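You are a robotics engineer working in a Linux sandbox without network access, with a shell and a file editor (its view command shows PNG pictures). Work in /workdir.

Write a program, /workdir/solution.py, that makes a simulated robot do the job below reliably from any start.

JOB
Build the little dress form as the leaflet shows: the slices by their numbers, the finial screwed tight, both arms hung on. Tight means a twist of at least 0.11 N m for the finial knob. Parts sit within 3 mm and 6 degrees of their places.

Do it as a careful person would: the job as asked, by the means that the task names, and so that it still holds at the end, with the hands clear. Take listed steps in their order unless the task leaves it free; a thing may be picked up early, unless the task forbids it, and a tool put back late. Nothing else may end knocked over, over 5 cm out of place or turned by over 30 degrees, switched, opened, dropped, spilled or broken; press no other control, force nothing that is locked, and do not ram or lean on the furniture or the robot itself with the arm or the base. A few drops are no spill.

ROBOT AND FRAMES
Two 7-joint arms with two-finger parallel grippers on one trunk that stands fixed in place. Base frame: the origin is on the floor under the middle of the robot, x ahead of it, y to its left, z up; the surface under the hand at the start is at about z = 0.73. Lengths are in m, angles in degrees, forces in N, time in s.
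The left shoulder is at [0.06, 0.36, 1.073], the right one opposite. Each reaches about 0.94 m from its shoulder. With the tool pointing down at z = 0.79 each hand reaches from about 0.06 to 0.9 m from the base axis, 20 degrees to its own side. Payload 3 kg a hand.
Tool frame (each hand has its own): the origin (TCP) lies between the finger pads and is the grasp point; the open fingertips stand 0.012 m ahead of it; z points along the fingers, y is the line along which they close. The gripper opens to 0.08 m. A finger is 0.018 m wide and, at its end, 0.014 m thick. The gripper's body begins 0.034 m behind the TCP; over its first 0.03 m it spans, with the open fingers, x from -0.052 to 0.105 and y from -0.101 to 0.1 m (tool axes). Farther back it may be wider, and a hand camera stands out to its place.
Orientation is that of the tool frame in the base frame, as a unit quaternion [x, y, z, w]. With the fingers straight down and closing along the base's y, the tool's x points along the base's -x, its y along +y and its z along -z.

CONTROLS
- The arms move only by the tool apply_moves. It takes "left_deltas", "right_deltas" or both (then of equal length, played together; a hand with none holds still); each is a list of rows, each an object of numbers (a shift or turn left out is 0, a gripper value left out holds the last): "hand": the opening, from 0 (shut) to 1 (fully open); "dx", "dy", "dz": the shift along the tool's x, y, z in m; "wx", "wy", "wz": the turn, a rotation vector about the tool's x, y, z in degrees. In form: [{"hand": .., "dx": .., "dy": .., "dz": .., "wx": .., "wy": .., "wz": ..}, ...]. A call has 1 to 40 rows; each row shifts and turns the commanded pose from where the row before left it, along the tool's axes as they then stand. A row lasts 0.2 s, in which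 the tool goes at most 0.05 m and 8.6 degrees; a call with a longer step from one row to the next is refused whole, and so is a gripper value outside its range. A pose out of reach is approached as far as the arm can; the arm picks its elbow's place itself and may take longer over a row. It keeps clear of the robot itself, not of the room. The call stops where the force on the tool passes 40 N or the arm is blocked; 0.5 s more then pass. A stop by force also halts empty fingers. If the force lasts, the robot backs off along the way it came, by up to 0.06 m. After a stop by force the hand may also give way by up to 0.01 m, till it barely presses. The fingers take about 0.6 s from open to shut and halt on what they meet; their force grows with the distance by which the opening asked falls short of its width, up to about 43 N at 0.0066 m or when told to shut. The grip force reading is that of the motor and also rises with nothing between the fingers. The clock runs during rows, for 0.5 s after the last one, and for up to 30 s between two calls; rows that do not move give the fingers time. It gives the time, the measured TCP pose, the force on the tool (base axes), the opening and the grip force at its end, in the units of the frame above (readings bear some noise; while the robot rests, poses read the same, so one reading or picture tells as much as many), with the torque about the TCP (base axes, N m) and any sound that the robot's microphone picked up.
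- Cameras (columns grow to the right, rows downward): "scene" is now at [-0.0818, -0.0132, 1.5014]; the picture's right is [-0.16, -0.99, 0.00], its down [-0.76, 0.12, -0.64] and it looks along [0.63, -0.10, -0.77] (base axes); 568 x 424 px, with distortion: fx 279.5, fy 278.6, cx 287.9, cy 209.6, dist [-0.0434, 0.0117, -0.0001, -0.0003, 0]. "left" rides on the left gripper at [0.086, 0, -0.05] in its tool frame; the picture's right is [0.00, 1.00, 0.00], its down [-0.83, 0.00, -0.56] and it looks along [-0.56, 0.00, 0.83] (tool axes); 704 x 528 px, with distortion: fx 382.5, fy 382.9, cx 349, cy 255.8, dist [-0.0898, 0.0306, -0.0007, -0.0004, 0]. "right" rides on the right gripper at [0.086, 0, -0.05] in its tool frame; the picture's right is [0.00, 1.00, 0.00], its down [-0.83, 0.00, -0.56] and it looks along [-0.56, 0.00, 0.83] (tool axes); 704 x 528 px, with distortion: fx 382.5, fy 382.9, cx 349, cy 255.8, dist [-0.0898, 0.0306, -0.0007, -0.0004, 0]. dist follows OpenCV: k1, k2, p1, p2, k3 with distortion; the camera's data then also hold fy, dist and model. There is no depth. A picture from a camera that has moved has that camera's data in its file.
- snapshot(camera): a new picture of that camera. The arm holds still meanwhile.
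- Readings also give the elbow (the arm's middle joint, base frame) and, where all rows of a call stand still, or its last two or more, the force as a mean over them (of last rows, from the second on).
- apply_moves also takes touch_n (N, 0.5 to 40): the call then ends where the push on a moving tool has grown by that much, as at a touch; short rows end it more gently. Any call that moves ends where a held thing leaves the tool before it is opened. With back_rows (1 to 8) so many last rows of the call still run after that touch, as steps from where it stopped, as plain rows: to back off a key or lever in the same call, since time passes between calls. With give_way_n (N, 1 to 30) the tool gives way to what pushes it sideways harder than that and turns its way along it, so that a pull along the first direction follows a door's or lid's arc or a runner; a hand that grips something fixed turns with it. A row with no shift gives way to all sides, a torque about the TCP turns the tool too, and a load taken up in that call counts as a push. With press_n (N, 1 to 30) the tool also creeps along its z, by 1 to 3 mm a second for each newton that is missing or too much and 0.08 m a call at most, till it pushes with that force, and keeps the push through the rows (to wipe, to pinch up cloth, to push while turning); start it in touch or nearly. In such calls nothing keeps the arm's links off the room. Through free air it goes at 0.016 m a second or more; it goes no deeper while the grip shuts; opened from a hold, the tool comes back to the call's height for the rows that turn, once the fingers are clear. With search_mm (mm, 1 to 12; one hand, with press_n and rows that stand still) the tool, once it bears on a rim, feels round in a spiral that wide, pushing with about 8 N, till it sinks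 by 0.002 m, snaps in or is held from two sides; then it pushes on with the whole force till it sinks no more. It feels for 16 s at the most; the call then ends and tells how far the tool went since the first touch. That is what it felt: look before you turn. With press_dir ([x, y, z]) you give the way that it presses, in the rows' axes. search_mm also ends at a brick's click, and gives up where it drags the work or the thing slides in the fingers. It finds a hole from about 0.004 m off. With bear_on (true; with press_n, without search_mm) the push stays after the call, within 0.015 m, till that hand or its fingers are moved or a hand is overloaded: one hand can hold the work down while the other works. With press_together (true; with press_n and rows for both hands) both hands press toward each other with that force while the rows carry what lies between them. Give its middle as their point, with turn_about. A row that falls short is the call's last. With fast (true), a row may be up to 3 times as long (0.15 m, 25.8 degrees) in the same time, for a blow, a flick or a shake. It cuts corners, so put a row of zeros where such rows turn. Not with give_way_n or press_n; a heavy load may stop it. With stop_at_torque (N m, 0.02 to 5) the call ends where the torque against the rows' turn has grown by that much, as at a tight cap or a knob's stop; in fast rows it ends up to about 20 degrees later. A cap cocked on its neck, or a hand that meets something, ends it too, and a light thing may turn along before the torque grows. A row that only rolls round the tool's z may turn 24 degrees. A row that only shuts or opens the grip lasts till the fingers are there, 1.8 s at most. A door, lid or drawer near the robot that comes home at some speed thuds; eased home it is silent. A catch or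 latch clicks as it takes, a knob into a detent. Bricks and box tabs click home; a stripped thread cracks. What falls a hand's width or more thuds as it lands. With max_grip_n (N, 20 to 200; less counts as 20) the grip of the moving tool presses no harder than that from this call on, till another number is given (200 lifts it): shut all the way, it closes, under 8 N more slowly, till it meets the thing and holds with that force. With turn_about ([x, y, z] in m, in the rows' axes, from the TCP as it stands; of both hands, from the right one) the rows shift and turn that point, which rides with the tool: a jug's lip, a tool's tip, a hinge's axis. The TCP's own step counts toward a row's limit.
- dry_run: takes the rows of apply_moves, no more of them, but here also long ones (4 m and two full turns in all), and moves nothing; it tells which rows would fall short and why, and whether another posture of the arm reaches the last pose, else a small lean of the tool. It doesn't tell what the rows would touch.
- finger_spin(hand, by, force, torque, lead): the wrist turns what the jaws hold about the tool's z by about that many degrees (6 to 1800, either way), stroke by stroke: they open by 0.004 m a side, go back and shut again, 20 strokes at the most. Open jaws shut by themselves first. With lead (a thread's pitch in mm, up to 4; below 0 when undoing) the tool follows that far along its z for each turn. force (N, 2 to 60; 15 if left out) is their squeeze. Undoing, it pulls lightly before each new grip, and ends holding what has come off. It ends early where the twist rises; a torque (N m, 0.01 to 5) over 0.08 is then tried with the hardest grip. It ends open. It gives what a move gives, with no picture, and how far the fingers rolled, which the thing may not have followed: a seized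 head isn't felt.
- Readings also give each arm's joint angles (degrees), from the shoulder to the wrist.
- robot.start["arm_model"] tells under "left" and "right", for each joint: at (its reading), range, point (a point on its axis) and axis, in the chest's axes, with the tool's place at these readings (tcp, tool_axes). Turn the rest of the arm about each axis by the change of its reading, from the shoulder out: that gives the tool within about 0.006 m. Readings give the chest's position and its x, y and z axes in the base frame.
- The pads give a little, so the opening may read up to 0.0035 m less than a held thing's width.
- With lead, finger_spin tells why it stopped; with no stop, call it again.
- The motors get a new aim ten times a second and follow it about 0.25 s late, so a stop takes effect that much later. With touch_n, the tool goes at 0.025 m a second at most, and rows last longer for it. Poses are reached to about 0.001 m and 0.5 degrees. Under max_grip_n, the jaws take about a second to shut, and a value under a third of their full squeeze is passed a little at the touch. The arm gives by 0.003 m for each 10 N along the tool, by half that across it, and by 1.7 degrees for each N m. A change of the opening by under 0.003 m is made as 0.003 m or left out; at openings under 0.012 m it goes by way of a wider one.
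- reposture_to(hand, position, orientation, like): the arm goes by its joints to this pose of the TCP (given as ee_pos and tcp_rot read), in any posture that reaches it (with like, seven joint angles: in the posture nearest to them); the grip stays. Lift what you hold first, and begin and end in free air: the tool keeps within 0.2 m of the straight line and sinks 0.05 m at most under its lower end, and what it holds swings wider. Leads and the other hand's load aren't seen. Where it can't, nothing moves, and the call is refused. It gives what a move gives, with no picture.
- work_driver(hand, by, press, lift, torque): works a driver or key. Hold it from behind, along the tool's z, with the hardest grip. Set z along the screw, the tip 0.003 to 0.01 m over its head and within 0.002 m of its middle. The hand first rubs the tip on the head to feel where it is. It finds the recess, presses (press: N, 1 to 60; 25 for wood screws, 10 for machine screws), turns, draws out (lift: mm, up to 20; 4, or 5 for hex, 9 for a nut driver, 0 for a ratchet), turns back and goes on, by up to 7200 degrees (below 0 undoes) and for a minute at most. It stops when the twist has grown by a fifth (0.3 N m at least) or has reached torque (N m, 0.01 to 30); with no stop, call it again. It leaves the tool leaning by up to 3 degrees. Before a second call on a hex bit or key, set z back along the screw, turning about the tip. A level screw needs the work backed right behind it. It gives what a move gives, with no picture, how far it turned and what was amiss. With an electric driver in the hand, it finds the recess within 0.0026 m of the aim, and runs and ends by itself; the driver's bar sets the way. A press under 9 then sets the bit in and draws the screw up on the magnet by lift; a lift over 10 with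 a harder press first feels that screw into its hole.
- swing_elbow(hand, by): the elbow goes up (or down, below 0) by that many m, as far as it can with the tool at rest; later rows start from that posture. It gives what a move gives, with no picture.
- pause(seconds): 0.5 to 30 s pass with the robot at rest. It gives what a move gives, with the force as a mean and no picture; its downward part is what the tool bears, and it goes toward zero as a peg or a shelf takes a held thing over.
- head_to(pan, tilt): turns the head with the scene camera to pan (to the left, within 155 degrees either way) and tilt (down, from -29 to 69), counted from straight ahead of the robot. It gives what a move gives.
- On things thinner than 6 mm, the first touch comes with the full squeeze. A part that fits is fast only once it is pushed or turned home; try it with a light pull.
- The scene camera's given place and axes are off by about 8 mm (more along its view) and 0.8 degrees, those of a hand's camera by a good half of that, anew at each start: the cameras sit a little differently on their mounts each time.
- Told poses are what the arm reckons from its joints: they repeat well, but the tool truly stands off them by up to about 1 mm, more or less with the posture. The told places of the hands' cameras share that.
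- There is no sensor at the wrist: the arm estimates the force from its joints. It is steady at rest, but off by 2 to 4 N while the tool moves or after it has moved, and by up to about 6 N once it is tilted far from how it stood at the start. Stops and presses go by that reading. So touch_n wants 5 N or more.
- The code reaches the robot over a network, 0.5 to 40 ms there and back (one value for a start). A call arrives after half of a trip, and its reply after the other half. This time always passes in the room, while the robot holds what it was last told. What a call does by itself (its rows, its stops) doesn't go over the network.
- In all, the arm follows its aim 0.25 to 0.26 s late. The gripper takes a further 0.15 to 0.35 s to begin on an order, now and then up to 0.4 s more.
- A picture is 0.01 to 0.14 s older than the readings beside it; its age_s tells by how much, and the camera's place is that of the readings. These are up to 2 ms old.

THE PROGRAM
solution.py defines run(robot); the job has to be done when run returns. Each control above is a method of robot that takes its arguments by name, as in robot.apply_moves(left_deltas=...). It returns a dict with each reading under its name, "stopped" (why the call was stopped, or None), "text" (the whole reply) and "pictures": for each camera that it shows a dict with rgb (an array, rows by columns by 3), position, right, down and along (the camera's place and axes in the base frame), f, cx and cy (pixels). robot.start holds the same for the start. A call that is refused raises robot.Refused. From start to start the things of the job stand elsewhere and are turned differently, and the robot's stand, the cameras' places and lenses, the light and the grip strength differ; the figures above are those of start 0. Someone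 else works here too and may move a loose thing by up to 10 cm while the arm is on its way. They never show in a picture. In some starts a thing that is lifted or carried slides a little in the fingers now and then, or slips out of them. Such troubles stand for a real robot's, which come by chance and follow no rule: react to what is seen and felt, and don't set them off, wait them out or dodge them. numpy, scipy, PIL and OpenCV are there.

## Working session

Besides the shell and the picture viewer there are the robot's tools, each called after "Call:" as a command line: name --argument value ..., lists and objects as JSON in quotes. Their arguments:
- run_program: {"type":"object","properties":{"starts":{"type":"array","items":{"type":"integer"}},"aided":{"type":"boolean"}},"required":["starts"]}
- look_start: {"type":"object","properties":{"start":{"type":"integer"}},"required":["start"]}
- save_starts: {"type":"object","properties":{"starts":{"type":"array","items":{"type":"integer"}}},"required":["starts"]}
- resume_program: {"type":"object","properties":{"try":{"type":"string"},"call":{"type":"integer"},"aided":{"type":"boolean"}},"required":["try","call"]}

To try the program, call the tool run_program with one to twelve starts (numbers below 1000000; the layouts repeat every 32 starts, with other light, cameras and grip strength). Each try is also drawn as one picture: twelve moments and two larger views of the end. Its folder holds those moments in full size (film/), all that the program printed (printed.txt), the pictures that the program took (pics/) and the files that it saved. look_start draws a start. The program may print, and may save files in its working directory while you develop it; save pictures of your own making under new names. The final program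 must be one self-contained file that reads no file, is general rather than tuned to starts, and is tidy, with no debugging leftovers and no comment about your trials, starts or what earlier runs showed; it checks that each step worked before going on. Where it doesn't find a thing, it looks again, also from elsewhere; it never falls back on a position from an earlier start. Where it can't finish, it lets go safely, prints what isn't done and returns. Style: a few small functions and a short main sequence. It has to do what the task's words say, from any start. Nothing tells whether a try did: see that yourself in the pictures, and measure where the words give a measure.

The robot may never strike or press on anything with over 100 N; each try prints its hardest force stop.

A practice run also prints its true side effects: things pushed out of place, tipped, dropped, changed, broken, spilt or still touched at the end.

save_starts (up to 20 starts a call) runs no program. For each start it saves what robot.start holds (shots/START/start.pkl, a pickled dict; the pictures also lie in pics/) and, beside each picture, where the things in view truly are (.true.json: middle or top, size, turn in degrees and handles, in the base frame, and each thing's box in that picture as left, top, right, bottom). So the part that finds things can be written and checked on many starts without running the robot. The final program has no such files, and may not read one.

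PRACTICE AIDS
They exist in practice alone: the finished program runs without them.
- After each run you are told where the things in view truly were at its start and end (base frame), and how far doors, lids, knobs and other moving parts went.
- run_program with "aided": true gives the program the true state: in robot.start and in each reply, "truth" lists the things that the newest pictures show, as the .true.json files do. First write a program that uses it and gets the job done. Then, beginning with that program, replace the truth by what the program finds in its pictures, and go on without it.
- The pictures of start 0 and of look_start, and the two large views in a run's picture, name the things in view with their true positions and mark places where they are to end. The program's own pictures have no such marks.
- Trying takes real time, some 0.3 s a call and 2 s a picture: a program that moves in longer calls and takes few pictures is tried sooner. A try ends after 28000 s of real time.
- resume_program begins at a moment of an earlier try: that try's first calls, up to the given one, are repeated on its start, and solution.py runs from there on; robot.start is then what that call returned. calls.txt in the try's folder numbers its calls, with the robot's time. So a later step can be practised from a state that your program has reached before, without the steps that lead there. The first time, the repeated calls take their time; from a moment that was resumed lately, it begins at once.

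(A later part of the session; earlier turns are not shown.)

View /workdir/dev/m.png

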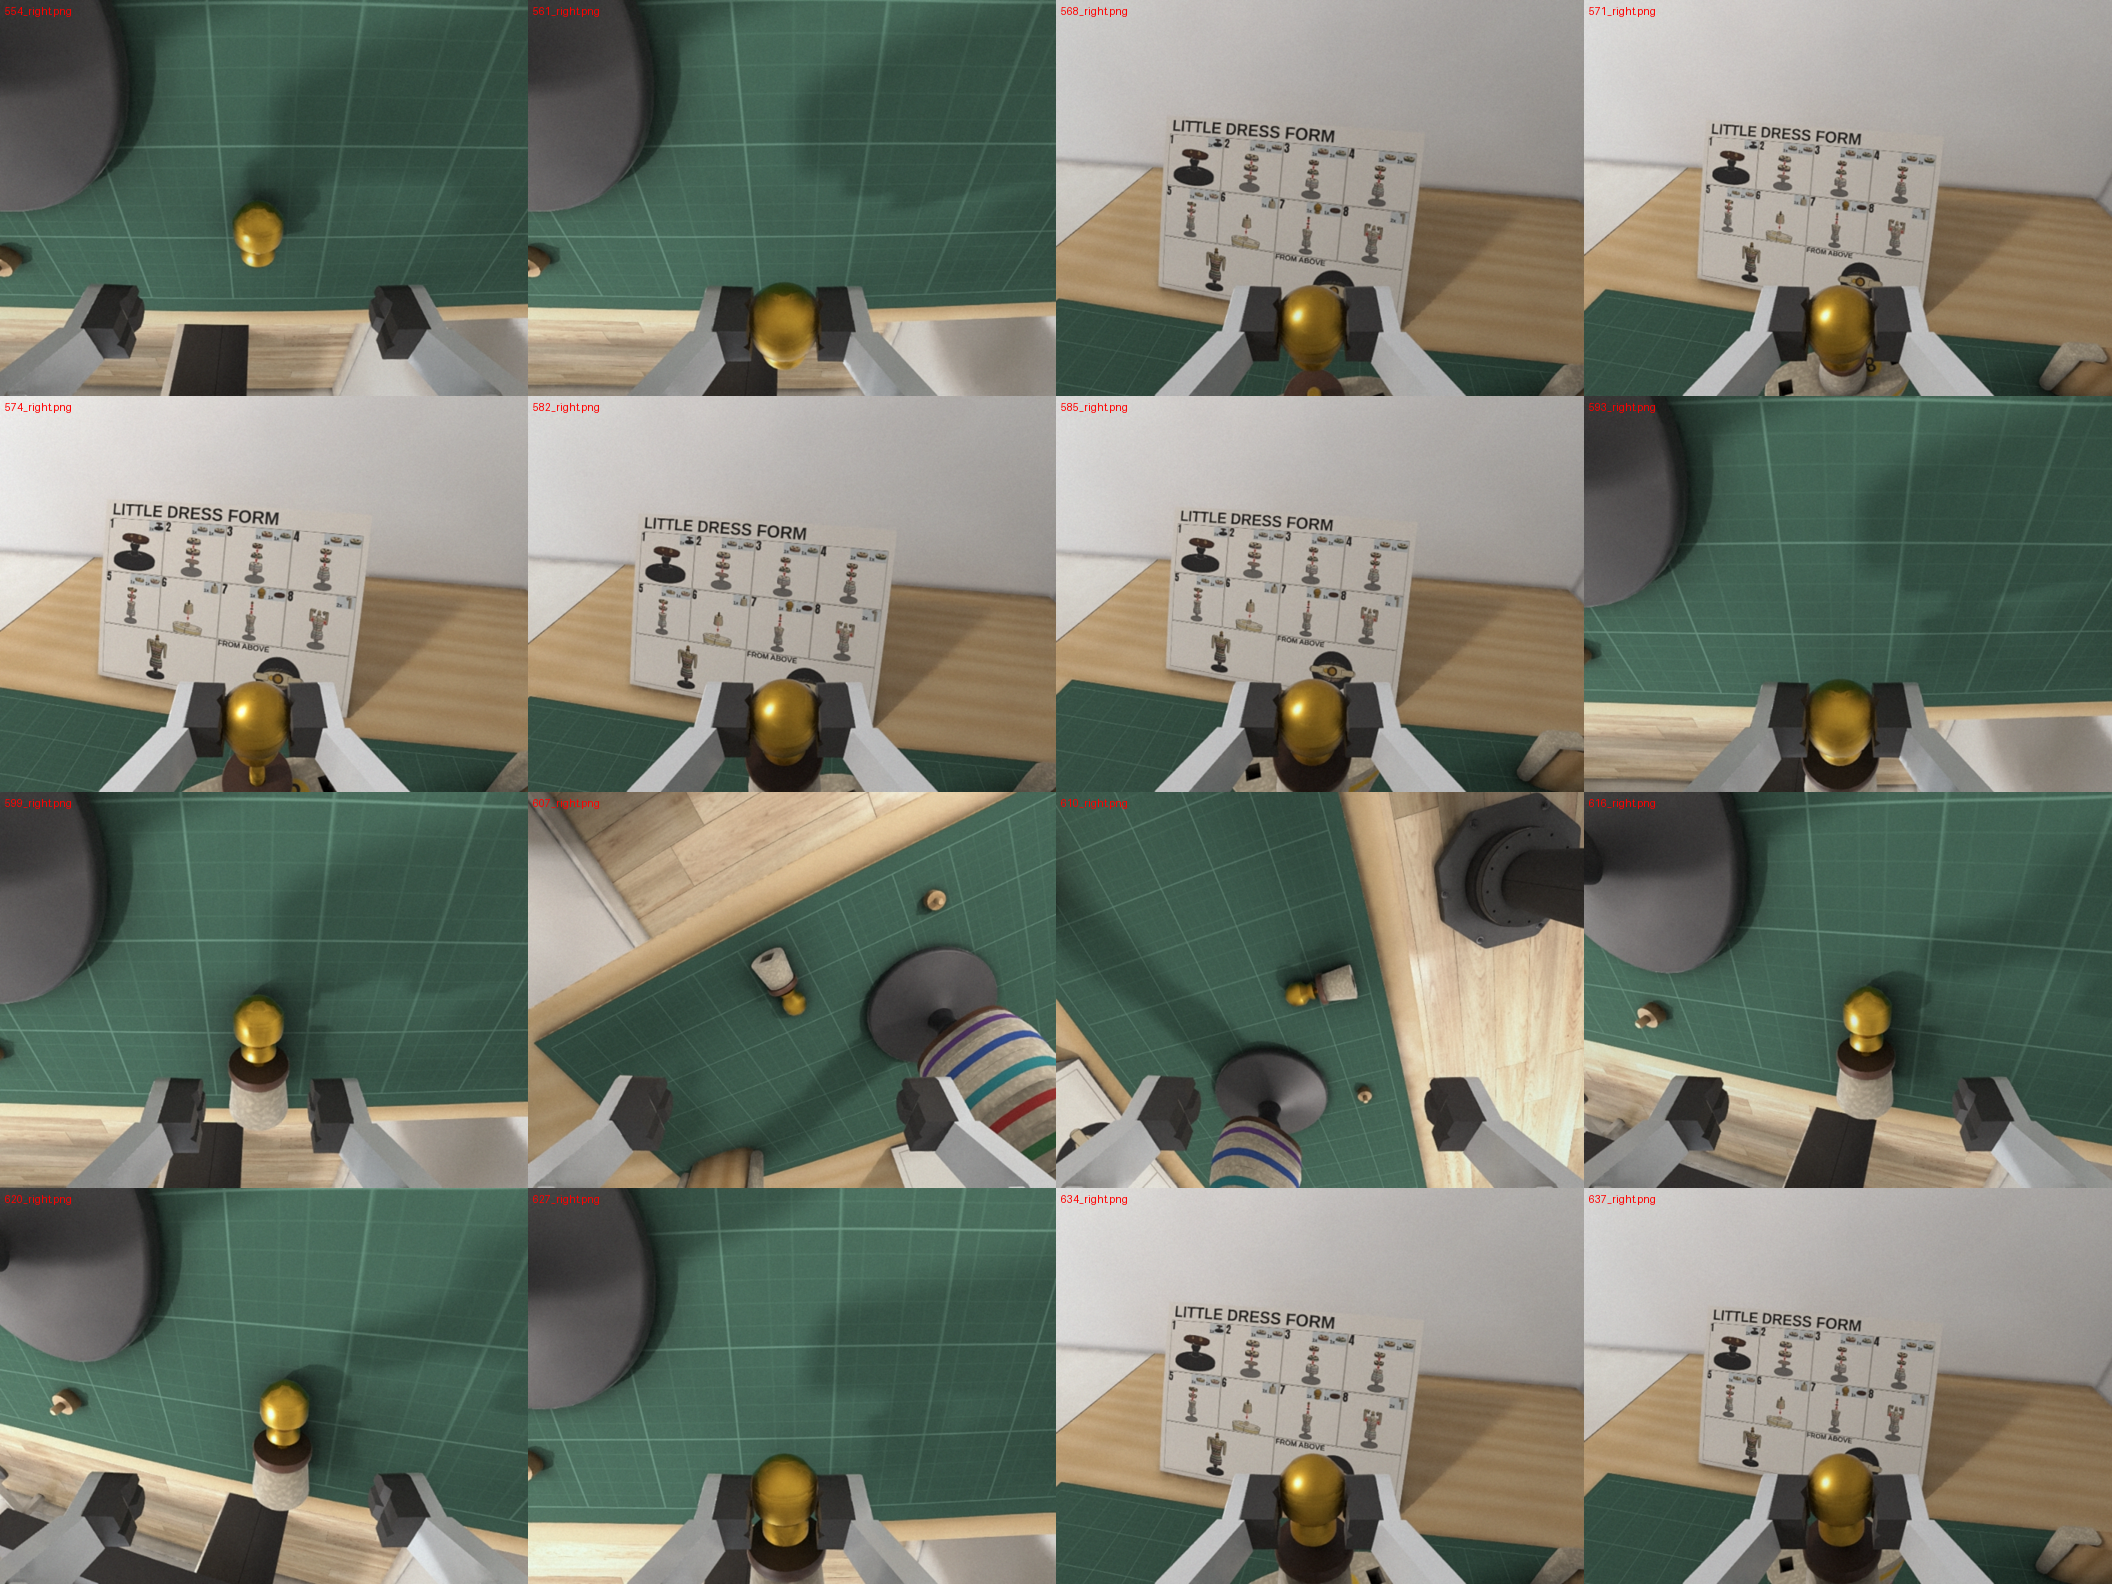

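```bash
cd /workdir; cat src/h_plan.py
```

```text
# ---------------------------------------------------------------- choosing grips

# Where the parts belong, seen from the stand, in the leaflet's order; the finial at the start of its thread.
THREAD = 0.006
SEATS = {"stand": UPRIGHT, **{name: shift(z=0.075 + 0.02 * i) for i, name in enumerate(SLICES)}}
SEATS.update(neck=shift(z=0.235), disc=shift(z=0.261), finial=shift(z=0.2656 + THREAD))
SEATS.update({arm: turn("z", 180 * i) @ shift(0.037, 0, 0.235) for i, arm in enumerate(ARMS)})
HOVER, PLAY, STROKE, EMPTY, LOOSE = 0.045, 0.014, 0.06, 0.004, 1.5

# pose: the tool as seen from the part; exact: firm enough to fit the part with.
Grip = namedtuple("Grip", "pose width cost exact")
Reach = namedtuple("Reach", "hand grip pose joints cost")


def pinches(centre, width, yaws, tilts=(0,), depths=(0,), cost=0.0, side=UPRIGHT, asides=(0,)):
    """Grips across a part at a centre (mm), from above or another side, tilted about their closing line."""
    origin = shift(*np.multiply(centre, MM)) @ side
    return [Grip(origin @ turn("z", yaw) @ DOWN @ turn("y", tilt) @ shift(aside * MM, 0, -depth * MM),
                 width * MM, cost + abs(tilt) / 60 + (depth - depths[0]) / 20 + abs(aside) / 5, cost < LOOSE)
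            for yaw, tilt, depth, aside in itertools.product(yaws, tilts, depths, asides)]


def slice_grips(number):
    """Grips across a slice from above and from below, and on its pegs."""
    front, back = OUTLINES[number - 1:number + 1, 1:].max(0)
    grips, y, width, below = [], (back - front) / 2, front + back, range(144, 217, 18)
    for x, cost in ((0, 0.5), (-18, LOOSE), (18, LOOSE)):
        grips += pinches((x, y, 10), width, (0, 180), range(-21, 36, 7), (4.5, 8.5), cost)
        grips += pinches((x, y, 10), width, (0, 180), below, (5, 9, 12), cost + LOOSE)
    for roll, x in itertools.product((-20, 20), (0, -18, 18)):
        grips += pinches((x, y, 10), width + 3, (0, 180), below, (2, 6), LOOSE + 0.8 + abs(x) / 18, turn("x", roll))
    x, width = (0, 12) if number == len(SLICES) else (0.9, 37.5)
    grips += pinches((x, 0, 35.6), width, (90, 270), (-50, 50), cost=2 * LOOSE)
    if number == len(SLICES):
        return grips + pinches((0, 0, 25), 12, range(0, 360, 90), depths=(8,), cost=1.4)
    return (grips + pinches((x, 0, 24), width, (90, 270), depths=(9,))
            + pinches((14, 0, 27), 11.3, range(0, 360, 20), range(-40, 41, 20), (6, 9), LOOSE + 0.5))


def arm_grips():
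    """Grips on an arm's cap from above, across its limb, and on its cap from the sides."""
    grips = pinches((22, 0, 4), 22, (0, 180), range(-54, 55, 3))
    for roll, z in itertools.product(range(0, 360, 10), (-25, -45, -70)):
        side = turn("z", roll) @ turn("y", 90)
        grips += pinches((25.5, 0, z), 21.5 + z / 17, (0, 180), range(-20, 41, 20), (4.5, 8, 11, 13), LOOSE, side)
    for side in ON_SIDE:
        grips += pinches((0, 0, -2.5), 27, (0, 180), range(-20, 41, 20), (6, 9, 12), LOOSE + 1, side)
    return grips


def finial_end_grips():
    """Grips along and aslant a finial that lies on its side, level or with its foot down."""
    centre, grips = (0, 0, 14.5), []
    for side in (turn("y", 90), turn("y", 102.5)):
        grips += pinches(centre, 29, (90, 270), (0,), (7, 10), LOOSE + 1.5, side)
        grips += pinches(centre, 27, range(0, 360, 15), range(-40, 41, 20), (3, 8), LOOSE + 3, side, (0, -5, 5))
    return grips


GRIPS = {name: slice_grips(i + 1) for i, name in enumerate(SLICES)}
GRIPS["stand"] = (pinches((0, 1.5, 71.5), 55, (0, 180), range(-30, 31, 15))
                  + pinches((0.9, 0, 82), 37.5, (90, 270), (-20, 0, 20), (6, 8.5), 1))
GRIPS["neck"] = (pinches((0, 0, 14), 30, (0,), range(-90, 91, 15), (0, 3, 8))
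                 + pinches((0, 0, 20), 40, (90, 270), range(-15, 46, 15), (3, 7), LOOSE + 1.5, turn("y", 90))
                 + pinches((0, 0, 13.5), 38, [yaw for yaw in range(0, 360, 15) if abs(wrap(yaw, 90)) > 20],
                           range(-40, 41, 20), (3, 8), LOOSE + 3, turn("y", 90)))
GRIPS["disc"] = (pinches((0, 0, 2.3), 28.7, (0,), (-15, 0, 15), (6, 10.4))
                 + pinches((0, 0, 15.8), 28.7, (0,), (-20, 20, 30, 40), cost=LOOSE))
GRIPS["finial"] = pinches((0, 0, 15.5), 22, (0,), range(-90, 91, 10), (0, 3, 6, 10)) + finial_end_grips()
GRIPS.update(dict.fromkeys(ARMS, arm_grips()))


def way_to(name, pose):
    """The poses through which a part comes down to a place."""
    aside = shift(0.025 if name in ARMS and pose[2, 2] > 0.9 else 0)
    return [shift(z=HOVER) @ pose @ aside, shift(z=HOVER / 2) @ pose, pose]


def backed(tool):
    return tool @ shift(z=-HOVER)


def twins(name, pose):
    """The poses in which a part looks the same."""
    if name not in ROUND:
        return [pose]
    level = heading(pose[2, :2]) + 180 if abs(pose[2, 2]) < 0.9 else 0
    return [pose @ turn("z", level + yaw) for yaw in range(0, 360, 15)]


class Site:
    """A place where a part lies or is to lie, in any of some poses, and the ways a hand can hold it there."""

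    def __init__(self, room, name, poses, margin=0.4 * MM):
        self.room, self.name, self.poses, self.margin, self.known = room, name, poses, margin, {}
        shape = SHAPES[name]
        self.others = room.obstacles(apply(poses[0], shape.middle), [name])
        self.obstacles = np.r_[self.others, np.c_[apply(poses[0], shape.points), np.zeros(len(shape.points))]]

    def reach(self, hand, grip):
        """The easiest way for the hand to hold the part here with the grip, or None."""
        key = hand.side, grip.pose.tobytes()
            outward = unit((self.poses[0][:3, 3] - hand.shoulder) * (1, 1, 0))
            poses = sorted(self.poses, key=lambda pose: ((pose @ grip.pose)[:3, [0, 2]].T @ outward) @ (0.3, -1))
            self.known[key] = next(filter(None, (self.attempt(hand, grip, pose) for pose in poses)), None)

    def admits(self, hand, postures):
        return self.room.arm_clearance(hand.forward(postures[-1]), self.others) > max(5 * MM, 7 * self.margin)

    def attempt(self, hand, grip, pose):
        tool = pose @ grip.pose
        wrist = norm(tool[:3, 3] - WRIST[2] * tool[:3, 2] - hand.shoulder)
        if tool[2, 2] > 0.1 or abs(tool[2, 1]) > 0.45 or wrist > 0.8 or norm(tool[:2, 3] - hand.shoulder[:2]) < 0.17:
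            return None
        tools, boxes = [step @ grip.pose for step in way_to(self.name, pose)], hand_boxes(min(grip.width + PLAY, 0.08))
        stations = zip(tools[::-1] + tools[:1], [boxes] * 3 + [hand_boxes(0.08)])
        if any(self.room.hand_clearance(*station, self.obstacles) < self.margin for station in stations):
            return None
        joints, strain = hand.postures(tools, functools.partial(self.admits, hand))
        if joints is None:
            return None
        crowding = max(0, 1 - self.room.hand_clearance(tools[-1], HAND_BODY, self.others) / 0.015)
        return Reach(hand, grip, pose, joints[0], strain / 2 + crowding + angle(tools[0][:3, 2], -UP) / 60)


def cheapest(*sites, suits=lambda grip: True):
    """The best way to hold a part at the first of the sites with a grip that also serves at the others."""
    room, name, best = sites[0].room, sites[0].name, (np.inf, None)
    for grip in sorted(filter(suits, GRIPS[name]), key=lambda grip: grip.cost):
        for hand in room.hands if grip.cost < best[0] else ():
            reaches = list(itertools.takewhile(bool, (site.reach(hand, grip) for site in sites)))
            cost = grip.cost + sum(reach.cost for reach in reaches) + room.wariness(name, hand, grip)
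            if len(reaches) == len(sites) and cost < best[0]:
                best = cost, reaches
    return best[1]


def exact(grip):
    return grip.exact


def lying(room, name):
    """The site where a part is now; each time that no grip was found, the hand may come closer to things."""
    return Site(room, name, twins(name, room.places[name]), (0.4 - min(room.tried[name], 3)) * MM)


def on_edge(name, pose):
    return name in SLICES and abs(pose[2, 1]) > 0.8


def free_spots(room, name, berth):
    """Places on the board that leave a berth around a part, the handiest first."""
    shape, here = SHAPES[name], room.places[name][:3, 3]
    spots = apply(room.board, block(np.arange(-0.1, 0.101, 0.01), np.arange(-0.38, 0.381, 0.01), (0,)))
    left = cdist(spots[:, :2], room.obstacles(without=[name])[:, :2]).min(1) - norm(shape.corners[:, :2], axis=1).max()
    spans = np.array([norm((spots - hand.shoulder)[:, :2], axis=1) for hand in room.hands])
    cost = norm(spots - here, axis=1) / 5 + np.maximum(abs(spans - 0.55) - 0.17, 0).sum(0) - left.clip(None, 0.05)
    if name != "stand":
        cost += np.maximum(0.2 - norm(spots - room.places["stand"][:3, 3], axis=1), 0)
    chosen = []
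    for index in np.argsort(cost):
        if left[index] > berth and len(chosen) < 12 and all(norm(spots[index] - spot) > 0.035 for spot in chosen):
            chosen.append(spots[index])
    return chosen


def stopovers(room, name, margin=0.4 * MM):
    """Sites on the board where a part can be put down, upright or as it lies; a slice on edge, leaning a little."""
    rest = min(KINDS[name][1], key=lambda rest: angle(rest[2, :3], room.places[name][2, :3]))
    if on_edge(name, rest):
        ways = [turn("x", 20 * rest[2, 1])]
    else:
        ways = [rest] if name in ARMS or rest is UPRIGHT else [UPRIGHT, rest]
    lies = [turn("z", yaw) @ way for way in ways
            for yaw in range(0, 1 if name in ROUND and way is UPRIGHT else 360, 30)]
    for spot, lie in itertools.product(free_spots(room, name, 0.012), lies):
        yield Site(room, name, twins(name, settled(SHAPES[name], shift(*spot) @ lie, room.board)), margin)


def go_together(first, second):
    """Whether both hands can have hold of a part with these grips."""
    boxes = hand_boxes(first.width + PLAY)
    points = np.concatenate([block(*np.linspace(*corners, 8).T) for corners in hand_boxes(second.width + PLAY)])
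    return box_distance(boxes, apply(inv(first.pose) @ second.pose, points)).min() > 6 * MM


def plan_fetch(start, goal):
    """How to take a part up for the goal; if it is overturned, also the grips for the other hand to take it over."""
    direct, room, options = cheapest(start, goal, suits=exact), goal.room, []
    if direct or start.name in ROUND or start.poses[0][2, 2] > 0.7:
        return direct and (direct[0], [])
    for hand, grip in itertools.product(room.hands, GRIPS[start.name]):
        reach = start.reach(hand, grip)
        takers = [taker for taker in filter(exact, GRIPS[start.name])
                  if reach and goal.reach(room.other(hand), taker) and go_together(grip, taker)]
        if takers:
            options.append((grip.cost + reach.cost + room.wariness(start.name, hand, grip), (reach, takers)))
    return min(options, key=lambda option: option[0], default=(0, None))[1]


def plan_stopover(room, name, goal):
    """How to take a part up and put it down on the board where it can be gripped for the goal."""
    start = lying(room, name)
    for site in stopovers(room, name) if cheapest(start) else ():
        reaches = cheapest(start, site)
        if reaches and plan_fetch(Site(goal.room, name, site.poses), goal):
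            return reaches


def pushes(room, name):
    """The directions in which a part can be pushed, the best first: a slice on edge over, else to more room."""
    pose, obstacles, options = room.places[name], room.obstacles(without=[name]), []
    points, tall = apply(pose, SHAPES[name].sparse), obstacles[obstacles[:, 2] > BOARD_Z + 0.05]
    for yaw in range(0, 360, 15):
        way = STROKE * turn("z", yaw)[:3, 0]
        end = points.mean(0) + way
        outside = (abs(apply(inv(room.board), end)[:2]) - (0.1, 0.38)).clip(0).sum()
        berth = min(0.17, norm((tall[:, :3] - end)[:, :2], axis=1).min())
        gain = -way @ pose[:3, 2] if on_edge(name, pose) else berth - outside
        if min((cdist(points + share * way, obstacles[:, :3]) - obstacles[:, 3]).min() for share in (0.5, 1)) > 0:
            options.append((gain - 0.03 * room.tried[name, yaw // 45], yaw))
    return [yaw for _, yaw in sorted(options, reverse=True)]


def plan_push(room, name):
    """How shut fingers can push a part, if at all: the hand, its posture, the direction and the tool's way."""
    site, boxes = lying(room, name), hand_boxes(0)
    points = apply(room.places[name], SHAPES[name].points)
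    middle, low, high = points.mean(0), points[:, 2].min(), points[:, 2].max()
    heights = [high - 0.012] if on_edge(name, room.places[name]) else low + (high - low) * np.array([0.15, 0.35, 0.6])
    for yaw, stroke, height, tilt, facing in itertools.product(pushes(room, name), (STROKE, STROKE / 2), heights,
                                                               range(0, 61, 20), range(0, 360, 30)):
        way, tool = turn("z", yaw)[:3, 0], turn("z", yaw + facing) @ DOWN @ turn("y", tilt)
        tips = apply(tool, box_corners(boxes[len(HAND_BODY)::2]))
        behind = middle + way * (np.min((points - middle) @ way) - np.max(tips @ way) - 5 * MM)
        tool = shift(*behind[:2], height - tips[:, 2].min()) @ tool
        tools = [shift(z=HOVER) @ tool, tool, shift(*way * stroke / 2) @ tool, shift(*way * (stroke + 5 * MM)) @ tool]
        stations = zip(tools, [site.obstacles] * 2 + [site.others] * 2)
        if all(room.hand_clearance(tool, boxes, things) > site.margin + 0.6 * MM for tool, things in stations):
            for hand in room.hands:
                joints = hand.postures(tools, lambda q: site.admits(hand, q) and site.admits(hand, q[:2]))[0]
                if joints is not None:
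                    return hand, joints[0], yaw, tools


def plan_meeting(room, hand, ways):
    """Where the hand can hold its part over the board while the other's tool goes one of some ways.

    The ways are as seen from the part. Gives the postures of the hand and of the other, and the number of the way.
    """
    hands, obstacles, holder = (hand, room.other(hand)), room.obstacles(), inv(hand.hold)
    turns = Rotation.random(2000, random_state=0).as_matrix()
    pointing = [(0.4, -0.65 * either.sign, -0.65) for either in hands]
    ease = np.array([turns @ holder[:3, 2] @ pointing[0] + turns @ way[0][:3, 2] @ pointing[1] for way in ways])
    for height, x, y in itertools.product((0.2, 0.3, 0.42), (0.0, -0.07), (0.2, -0.2, 0.1, -0.1, 0)):
        for index, lie in zip(*np.unravel_index(np.argsort(-ease, axis=None)[:40], ease.shape)):
            pose = shift(*apply(room.board, (x, y * hand.sign, height)))
            pose[:3, :3] = turns[lie]
            found = [either.postures([pose @ tool for tool in way])
                     for either, way in zip(hands, ([holder, backed(holder)], ways[index]))]
            if max(strain for _, strain in found) < 2.5:
                frames = [[either.forward(q) for q in joints] for either, (joints, _) in zip(hands, found)]
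                if (min(room.posture_clearance(each, 0.08, obstacles) for each in frames[0] + frames[1]) > 0.02
                        and room.arm_clearance(frames[0][0], arm_balls(frames[1][-1], 0.08)) > 0.02
                        and room.arm_clearance(frames[1][-1], arm_balls(frames[0][0], 0.08)) > 0.02):
                    return found[0][0][0], found[1][0][0], index
    raise Trouble("the hands cannot meet")


def side_views(room, hand, seat):
    """The safe postures in which the hand's camera looks at a seat from the form's front or back, the best first."""
    obstacles, options = np.r_[room.obstacles(), room.other_arm(hand)], []
    for side, aside, roll in itertools.product((90, -90), (0, 15, -15, 30, -30), range(0, 360, 30)):
        camera = seat @ turn("z", side + aside) @ turn("y", 98) @ turn("z", roll) @ shift(z=-0.29)
        joints, strain = hand.postures([camera @ inv(MOUNT)])
        if joints is not None and room.posture_clearance(hand.forward(joints[0]), 0.08, obstacles) > 0.035:
            options.append((strain + abs(aside) / 10, joints[0]))
    return [joints for _, joints in sorted(options, key=lambda option: option[0])]


def built_up_to(room, part, stand):
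    """The room as it will be when a part's turn has come, with the stand at that pose."""
    future, earlier = copy.copy(room), list(SEATS)[:list(SEATS).index(part)]
    future.places = {**room.places, **{name: stand @ SEATS[name] for name in earlier}}
    return future


def serves(room, stand, choice):
    """Whether, with the stand at that pose, there is a choice of so many grips to hang on each arm with."""
    def grips(arm):
        sites = [Site(future, arm, [pose], 2 * MM) for pose in (stand @ SEATS[arm], room.places[arm])]
        return (grip for hand, grip in itertools.product(room.hands, filter(exact, GRIPS[arm]))
                if all(site.reach(hand, grip) for site in sites))

    future = built_up_to(room, ARMS[0], stand)
    return all(len(list(itertools.islice(grips(arm), choice))) == choice for arm in ARMS)


def plan_stand(room, choice):
    """How to bring the stand within reach, if there is a way."""
    stand, start = room.places["stand"], lying(room, "stand")
    for berth, yaw in itertools.product((0.03, 0.01), (0, 25, -25, 50, -50, 75, -75)):
        for spot in free_spots(room, "stand", berth)[:5]:
            pose = placed(stand @ turn("z", yaw), spot)
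            reaches = cheapest(start, Site(room, "stand", [pose]))
            if reaches and serves(room, pose, choice):
                return reaches
```

```bash
cd /workdir; cat src/f_search.py | sed -n 1,140p; cat dev/z_dev.py; cat dev/e_force.py; cat dev/e_full.py; cat dev/mk.sh
```

```text
# ---------------------------------------------------------------- finding parts

UPRIGHT, ON_SIDE = np.eye(4), [turn("x", 90), turn("x", -90)]
# For each kind of part: the materials that give it away and the ways it can lie, the main ones first.
KINDS = {name: (("linen", colour), [UPRIGHT, turn("x", 161), turn("x", -161), *ON_SIDE])
         for name, colour in SLICES.items()}
KINDS.update(stand=(("walnut",), [UPRIGHT]), disc=(("walnut",), [UPRIGHT]),
             neck=(("linen", "brass"), [UPRIGHT, turn("y", 97)]),
             finial=(("brass",), [turn("y", 90), turn("y", 77.5), UPRIGHT]))
KINDS["neck with disc"] = KINDS["disc"]
KINDS.update({arm: (("linen",), [*ON_SIDE, turn("y", -73)]) for arm in ARMS})
SEEN, CERTAIN = 0.3, 0.5
ROUND = ("neck", "disc", "finial")
LIMB = np.array([0.0255, 0, 0])


def settled(shape, pose, board):
    """The pose lowered onto the board or the table; over the board's edge the shape leans."""
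    pose = inv(board) @ pose
    pose = shift(z=-apply(pose, shape.corners)[:, 2].min()) @ pose
    points, middle, (bottom, half) = apply(pose, shape.corners), apply(pose, shape.middle), SHAPES["board"].box
    axis = np.argmax(abs(middle[:2]) - half[:2])
    outward = np.eye(3)[axis] * np.sign(middle[axis])
    overhang = points[points[:, 2] < MM] @ outward - half[axis]
    if overhang.min() > 0:
        return board @ shift(z=bottom[2]) @ pose
    if abs(middle[axis]) > half[axis]:
        lean = np.arcsin(-bottom[2] / max(overhang.max(), 25 * MM)) * np.cross(UP, outward)
        pose = screw(np.r_[outward * half[axis], lean]) @ shift(*-outward * half[axis]) @ pose
    return board @ pose


def at_rest(shape, pose, board):
    """A part that is seen nearly flat on the board or the table lies quite flat."""
    middle = apply(pose, shape.middle)
    flat = settled(shape, shift(*middle) @ turn("z", heading(pose[:3, 0])) @ shift(*-shape.middle), board)
    return flat if angle(flat[:3, 2], pose[:3, 2]) < 7 and norm(apply(flat, shape.middle) - middle) < 3 * MM else pose


def colour_match(kind, pose, views, shifts=np.zeros((1, 3)), screens=()):
    """How well the pictures show a part's materials on it and not around it, for each shift of it (0 to 1)."""
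    shape, found, around = SHAPES[kind], {}, [np.zeros((len(shifts), 1))]
    points, normals = apply(pose, shape.points), shape.normals @ pose[:3, :3].T
    for view in views:
        def likeness(chosen, material):
            chosen = chosen[::len(chosen) // 30 + 1]
            chosen = chosen[view.shows(chosen, screens)]
            return view.sample(view.project(chosen + shifts[:, None]), view.likeness(material))

        facing = (normals * unit(view.pose[:3, 3] - points)).sum(1)
        for material in np.unique(shape.materials[facing > 0.35]):
            patch = points[(facing > 0.35) & (shape.materials == material)]
            found.setdefault(material, []).append(likeness(patch, material))
        halo = (points + 3 * MM * normals)[abs(facing) < 0.2]
        beyond = apply(inv(pose), 3 * halo - 2 * view.pose[:3, 3])
        around.append(likeness(halo[~shape.hides(inv(pose)[:3] @ view.pose[:, 3], beyond)], KINDS[kind][0][0]))
    found = [values for values in map(np.hstack, found.values()) if values.shape[1] > 2] or [np.zeros((len(shifts), 1))]
    match = np.average([np.log(values.mean(1) + 0.03) for values in found], 0, [values.shape[1] for values in found])
    return np.exp(match) * (1 - 0.6 * np.hstack(around).mean(1))


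def colour_spots(kind, rest, views, area, board, others):
    """The places in an area (a grid of points) above which the most of a part's materials show."""
    shape, votes = SHAPES[kind], []
    points = apply(shift(z=-apply(rest, shape.corners)[:, 2].min()) @ rest, shape.points)
    for material in KINDS[kind][0]:
        own = points[(shape.materials == material) & (shape.normals @ rest[2, :3] > -0.3)]
        plane, total, count = area + own[:, 2].mean() * UP, 0, 0.3
        for view in views:
            weight = view.frames(plane) * (0.3 / norm(plane - view.pose[:3, 3], axis=2)).clip(0, 1) ** 3
            total, count = total + weight * view.sample(view.project(plane), view.likeness(material)), count + weight
        size = 0.7 * points[:, :2].std(0).mean() * (1 + len(votes)) / norm(area[0, 1] - area[0, 0])
        votes.append(cv2.GaussianBlur(total / count * (apply(inv(board), area)[..., 0] > TABLE_FRONT), (0, 0), size))
    strength = np.prod(np.add(votes, 0.002), axis=0)
    peaks = (strength == cv2.dilate(strength, np.ones((9, 9)))) & (votes[0] > 0.05)
    for other, pose in others:
        peaks[peaks] = other.depth(apply(inv(pose), area[peaks] + 0.01 * UP)) < -4 * MM
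    strength = strength[peaks]
    return area[peaks][np.argsort(-strength)[:min(6, np.sum(strength > 0.05 * strength.max(initial=0)))]]


def overlap(kind, pose, others):
    """The greatest share of a part that would lie inside another thing."""
    points = apply(pose, SHAPES[kind].core)
    return max((np.mean(shape.depth(apply(inv(place), points)) > 0) for shape, place in others
                if norm(apply(place, shape.middle) - points[0]) < shape.radius + 2 * SHAPES[kind].radius), default=0)


def judge(kind, pose, views, spread, reach=8, screens=(), trust=0.0, **options):
    """Fits a part to the pictures; gives how well they bear it out (0 to 1), and its pose.

    trust: the least that its colours count for, where the part is expected but may lie in deep shade.
    """
    pose, edges = fit(SHAPES[kind], pose, views, spread, reach, screens, **options)
    colours = colour_match(kind, pose, views, screens=[(SHAPES[kind], pose), *screens])[0]
    return edges * max(trust, colours) * (overlap(kind, pose, screens) < 0.45), pose


def nearest(views, point, count=3):
    seeing = [view for view in views if view.frames(point, 20) and view.shows(point[None])[0]]
    return sorted(seeing, key=lambda view: norm(view.pose[:3, 3] - point))[:count]


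def sweep(kind, rest, spot, views, board, yaws, step):
    """For each yaw of a part that lies near a spot: the best match of its colours, and the pose."""
    shape, shifts, guesses = SHAPES[kind], block(range(-4, 5), range(-4, 5), (0,)) * step, []
    for yaw in (0,) if kind in ROUND and abs(rest[2, 2]) > 0.9 else yaws:
        pose = shift(*spot) @ turn("z", yaw) @ rest @ shift(*-shape.middle)
        match = colour_match(kind, settled(shape, pose, board), views, shifts)
        guesses.append((match.max(), settled(shape, shift(*shifts[match.argmax()]) @ pose, board)))
    return guesses


def best_of(guesses):
    return max(guesses, key=lambda guess: guess[0], default=(0.0, None))


def lookalikes(kind, pose):
    """The pose and those that look much the same: an oval part front to back, an arm rolled about its limb."""
    if kind in ARMS:
        return [pose @ about(LIMB, turn("z", roll)) for roll in range(0, 360, 30)]
    return [pose @ about(SHAPES[kind].middle, turn("z", yaw)) for yaw in (0, 180)[:1 + (kind not in ROUND)]]


def climb(kind, pose, views, screens):
    """Tips and shifts a part, in ever smaller steps, till its colours match best."""
    shape, shifts = SHAPES[kind], block(*[(0, -1, 1)] * 3)
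    for degrees, axis in itertools.product((20, 14, 10, 7, 5), "xyz"):
        steps = shifts * np.radians(degrees) * shape.radius / 4
        poses = [pose @ about(shape.middle, turn(axis, sign * degrees)) for sign in (0, -1, 1)]
        match = np.array([colour_match(kind, tipped, views, steps, screens) for tipped in poses])
        best, step = np.unravel_index(match.argmax(), match.shape)
        pose = shift(*steps[step]) @ poses[best]
    return pose


def refit(kind, pose, views, screens=(), **options):
    """Fits a part that may have shifted and tipped a good deal; gives its rating and pose."""


# ================================================================ dev wrapper
import pickle, os, time, sys, json, traceback
np.set_printoptions(suppress=True, precision=2, linewidth=220)
T0 = time.time(); LOG = open("log.txt", "w"); NOW = dict(n=0, truth={}, room=None, t=0)
def log(*a): print("[%d]" % NOW["n"], *a, file=LOG, flush=True)
def six(a, b, m=np.zeros(3)): a, b = unstretched(a, m), unstretched(b, m); return np.r_[(apply(a, m) - apply(b, m)) * 1e3, np.degrees(unscrew(a @ inv(b))[3:])].round(2)
KEY = {'neck': 'form neck', 'disc': 'neck disc', 'stand': 'dress form stand', 'first arm': 'form arm', 'second arm': 'form arm', 'leaflet': 'dress form leaflet'}
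def tdiff(name, pose):
    c = [t for t in NOW["truth"].get("last", []) if t["name"].startswith(KEY.get(name, name))]
    if not c or pose is None: return ""
    m = apply(pose, SHAPES[name].middle); t = min(c, key=lambda t: norm(m - t["centre"]))
    return "T %s yaw %.1f tilt %.1f/%s" % (((m - t["centre"]) * 1e3).round(1), wrap(heading(pose[:3, 0]) - t["yaw"]), angle(pose[:3, 2], UP), t["tilt"])
class Proxy:
    def __init__(s, r): s.r, s.start, s.Refused = r, r.start, r.Refused
    def __getattr__(s, k):
        def f(**kw):
            NOW["n"] += 1
            try: r = getattr(s.r, k)(**kw)
            except s.r.Refused as e: NOW["n"] -= 1; log("REFUSED", k, str(e)[:300]); raise
            if k == "snapshot": NOW["truth"]["last"] = r.get("truth") or []; NOW["pic"] = r["pictures"][kw["camera"]]
            NOW["t"] = r.get("time", NOW["t"])
            x = [l[:260] for l in r["text"].split("\n") if l and not l.startswith(("right_", "left_", "chest", "head", "time", "stops so", "left joints", "right joints"))]
            if x and k != "snapshot": log("  ", k, " | ".join(x))
            return r
        return f
def wrapf(name, after=None, before=None, cls=None):
    f = getattr(cls, name) if cls else globals()[name]
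    def g(*a, **k):
        if before: before(*a, **k)
        r = f(*a, **k)
        if after: after(r, *a, **k)
        return r
    setattr(cls, name, g) if cls else globals().__setitem__(name, g)
def F(h): return "F%s M%s gap %.1f/%.0f" % (np.array(h.reply[h.side + "_ft_force"]), np.array(h.reply[h.side + "_wrist_torque"]), h.gap * 1e3, h.reply[h.side + "_grip_force"])
wrapf("move", lambda r, h, *g, **k: log("  move", h.side[0], {a: b for a, b in k.items() if a not in ("step", "rest")}, "err", six(h.pose, g[-1] if g else h.aim), F(h)), cls=Hand)
wrapf("fingers", lambda r, h, gap, **k: log("  fingers %.0f" % (gap * 1e3), k, F(h)) if gap < .079 else None, cls=Hand)
wrapf("travel", lambda r, room, h, q: log("  travel", h.side[0], q.round(), "dq %.1f" % abs(h.joints - q).max(), "t %.0f" % NOW["t"]))
def state(room): return dict(n=NOW["n"], places=dict(room.places), board=room.board, floor=room.floor, extra={k: v for k, v in room.__dict__.items() if k not in ("places", "board", "floor", "hands", "robot")},
    hands=[{k: v for k, v in h.__dict__.items() if k not in ("robot", "reply")} for h in room.hands])
def save_view(v, h):
    os.makedirs("v", exist_ok=True); p = dict(NOW["pic"]); p["rgb"] = cv2.imencode(".png", p["rgb"])[1]
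    pickle.dump(dict(pic=p, pose=v.pose, cast=v.cast, side=h.side, tool=h.pose, gap=h.gap, state=plain(state(NOW["room"])), truth=NOW["truth"]["last"]), open("v/%d.pkl" % NOW["n"], "wb"))
def plain(s):
    for h in s["hands"]: h["grip"] = h["grip"] and tuple(h["grip"])
    return s
wrapf("look", lambda v, h: save_view(v, h), cls=Hand)
DEPTH = [0]
def _s(*a, **k): DEPTH[0] += 1
def _e(r, kind, *a, **k): DEPTH[0] -= 1; log("  search", kind, "%.2f" % r[0], tdiff(kind, r[1]))
wrapf("search", _e, _s)
wrapf("judge", lambda r, kind, pose, *a, **k: DEPTH[0] or log("  judge", kind, "%.2f" % r[0], six(r[1], pose, SHAPES[kind].middle), tdiff(kind, r[1])))
def gd(r): return "%s w%.0f tilt %.0f cost %.2f" % (r.hand.side, r.grip.width * 1e3, np.degrees(np.arcsin((r.pose @ r.grip.pose)[2, 0])), r.cost + r.grip.cost)
wrapf("take", None, lambda room, name, r: log("TAKE", name, gd(r)))
wrapf("put_down", None, lambda room, r: log("PUT", r.pose[:3, 3], gd(r)))
wrapf("hunt", None, lambda room, name: log("HUNT", name))
wrapf("spin", lambda r, h, **k: log("  spin", r, repr(h.stopped), F(h)), cls=Hand)
wrapf("push_on", lambda r, h, way: log("HEIGHT", ((h.pose - way[2])[:3, 3] * 1e3).round(1)))
wrapf("drop_on", lambda r, h, way: log("HEIGHT", ((h.pose - way[2])[:3, 3] * 1e3).round(1)))
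wrapf("is_seated", lambda r, room, name, *a: log("SEATED", name, r))
wrapf("see_hold", lambda r, h, *v: log("  hold", (unscrew(h.hold @ h.grip.pose) * [1e3, 1e3, 1e3, 57.3, 57.3, 57.3]).round(2)))
def mark(tag):
    log("MARK", tag, "real %.0f" % (time.time() - T0)); pickle.dump(plain(state(NOW["room"])), open("state_%d.pkl" % NOW["n"], "wb"))
def restore(room, path):
    s = pickle.load(open(path, "rb")); room.places, room.board, room.floor = s["places"], s["board"], s["floor"]; room.__dict__.update(s["extra"])
    for h, d in zip(room.hands, s["hands"]): h.__dict__.update(d); h.grip = h.grip and Grip(*h.grip)
    NOW["n"] = s.get("n", 42)
def start(robot, path=None):
    robot = Proxy(robot); room = NOW["room"] = Room(robot)
    if path: restore(room, path)
    return robot, room
_assume = Hand.assume
def _a(h, q, *a):
    q0 = h.joints
    try: _assume(h, q, *a)
    except Exception:
        log("ASSUME FAIL from", q0, "want", q.round(1), "got", h.joints, "stopped", h.stopped, six(h.pose, h.forward(q)[2])); raise
Hand.assume = _a

def guarded(f):
    def g(robot):
        try: f(robot)
        except Exception:
            log(traceback.format_exc()); print("EXC", repr(sys.exc_info()[1])[:200], "call", NOW["n"])
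    return g
wrapf("refit", lambda r, kind, pose, *a, **k: (DEPTH.__setitem__(0, DEPTH[0] - 1), log("  refit", kind, "%.2f" % r[0], "s %.3f" % np.linalg.det(r[1]), six(r[1], pose, SHAPES[kind].middle), tdiff(kind, r[1]))), _s)
wrapf("slack", lambda r, *a: log("SLACK", r and ((r[0] * 1e3).round(1), round(r[1], 1))))
wrapf("see_from_side", lambda r, room, h: log("  sidehold", (unscrew(h.hold @ h.grip.pose) * [1e3, 1e3, 1e3, 57.3, 57.3, 57.3]).round(2)))
wrapf("push", None, lambda room, name: log("PRINT PUSH", name))
wrapf("clings", lambda r, h: r and log("PRINT CLINGS"))
_po = push_on
def push_on(hand, way):
    if hand.load == "finial":
        hand.move(shift(z=-2 * MM) @ way[2], step=2 * MM, touch_n=6); log("FINIAL0", ((hand.pose - way[2])[:3, 3] * 1e3).round(1), "slant %.0f" % angle(hand.pose[:3, 2], -UP))
        slanted = {"press_dir": (-hand.pose[2, :3]).tolist()} if angle(hand.pose[:3, 2], -UP) > 4 else {}
        hand.move(rest=4, press_n=10, search_mm=2, **slanted); log("FINIAL1", ((hand.pose - way[2])[:3, 3] * 1e3).round(1))
        return (hand.pose - way[2])[2, 3] <= RIMS[hand.load]
    return _po(hand, way)

_init = Room.__init__
def _i(s, robot): _init(s, robot); NOW["room"] = s
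Room.__init__ = _i
def _p(room, step): log("STEP", [k for k, v in STEPS.items() if v is step], "t %.0f" % NOW["t"])
wrapf("persist", lambda r, room, step: mark("done"), _p)
_print = print
def print(*a, **k):
    if "file" not in k: log("PRINT", *a)
    if "file" in k or not str(a[0]).startswith("Trouble"): _print(*a, **k)
_run = run
@guarded
def run(robot): _run(Proxy(robot))
#!/bin/bash
# usage: mk.sh [devfiles...]   -> /workdir/solution.py
cd /workdir/dev; cat ../src/[a-y]_*.py "$@" > /workdir/solution.py
python3 -m py_compile /workdir/solution.py
```

```bash
cd /workdir; cat runs/057_start210/printed.txt; ls runs/057_start210/pics | grep png | head -60 | tr '\n' ' '; awk 'NR>=60 && NR<=150' runs/057_start210/calls.txt | tr '\n' ';'
```

```text
Trouble: the hem did not go into its place
The dress form is built.
000_left.png 000_right.png 000_scene.png 005_scene.png 010_left.png 013_left.png 017_left.png 020_left.png 024_left.png 030_right.png 033_right.png 037_right.png 040_right.png 044_right.png 051_left.png 054_left.png 060_right.png 067_right.png 076_right.png 080_right.png 087_right.png 095_right.png 103_right.png 107_right.png 111_right.png 114_right.png 124_right.png 127_right.png 135_right.png 139_right.png 147_left.png 155_left.png 158_left.png 161_left.png 164_left.png 174_left.png 177_left.png 183_left.png 191_left.png 195_left.png 198_left.png 202_left.png 211_left.png 215_left.png 222_right.png 230_right.png 234_right.png 237_right.png 241_right.png 250_right.png 253_right.png 261_left.png 269_left.png 273_left.png 276_left.png 279_left.png 289_left.png 292_left.png 299_right.png 307_right.png 60 118.3 s apply_moves;61 119.3 s pause;62 119.3 s snapshot;63 121.8 s reposture_to;64 123.9 s reposture_to;65 125.0 s pause;66 125.0 s snapshot;67 126.2 s apply_moves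;68 128.0 s apply_moves;69 129.1 s apply_moves;70 131.0 s apply_moves;71 132.0 s pause;72 132.0 s snapshot;73 133.3 s apply_moves;74 137.2 s apply_moves;75 140.4 s reposture_to;76 141.6 s reposture_to;77 142.6 s pause;78 142.6 s snapshot;79 144.0 s apply_moves;80 144.9 s apply_moves;81 147.7 s apply_moves;82 149.3 s apply_moves;83 150.8 s apply_moves;84 151.8 s pause;85 151.8 s snapshot;86 153.6 s reposture_to;87 155.3 s reposture_to;88 156.3 s pause;89 156.3 s snapshot;90 158.9 s apply_moves;91 159.9 s pause;92 159.9 s snapshot;93 161.9 s apply_moves;94 162.9 s pause;95 162.9 s snapshot;96 164.2 s apply_moves;97 167.0 s apply_moves;98 168.1 s apply_moves;99 169.4 s apply_moves;100 170.3 s apply_moves;101 171.4 s apply_moves;102 173.2 s apply_moves;103 174.2 s pause;104 174.2 s snapshot;105 175.5 s apply_moves;106 176.5 s pause;107 176.5 s snapshot;108 177.4 s apply_moves;109 178.1 s apply_moves;110 178.8 s apply_moves;111 182.0 s reposture_to;112 185.0 s reposture_to;113 186.0 s pause;114 186.1 s snapshot;115 189.2 s reposture_to;116 190.2 s pause;117 190.2 s snapshot;118 191.6 s apply_moves;119 193.4 s reposture_to;120 195.1 s reposture_to;121 198.0 s reposture_to;122 199.9 s reposture_to;123 200.9 s pause;124 200.9 s snapshot;125 203.0 s apply_moves;126 204.0 s apply_moves;127 206.7 s apply_moves;128 208.3 s apply_moves;129 209.8 s apply_moves;130 210.8 s pause;131 210.8 s snapshot;132 212.7 s reposture_to;133 213.7 s pause;134 213.7 s snapshot;135 216.1 s apply_moves;136 217.1 s pause;137 217.1 s snapshot;138 219.2 s apply_moves;139 220.2 s pause;140 220.2 s snapshot;141 221.5 s apply_moves;142 224.1 s apply_moves;143 225.7 s apply_moves;144 227.8 s apply_moves;145 228.7 s apply_moves;146 229.9 s apply_moves;147 231.8 s apply_moves;148 232.8 s pause;149 232.8 s snapshot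;150 234.1 s apply_moves;
```

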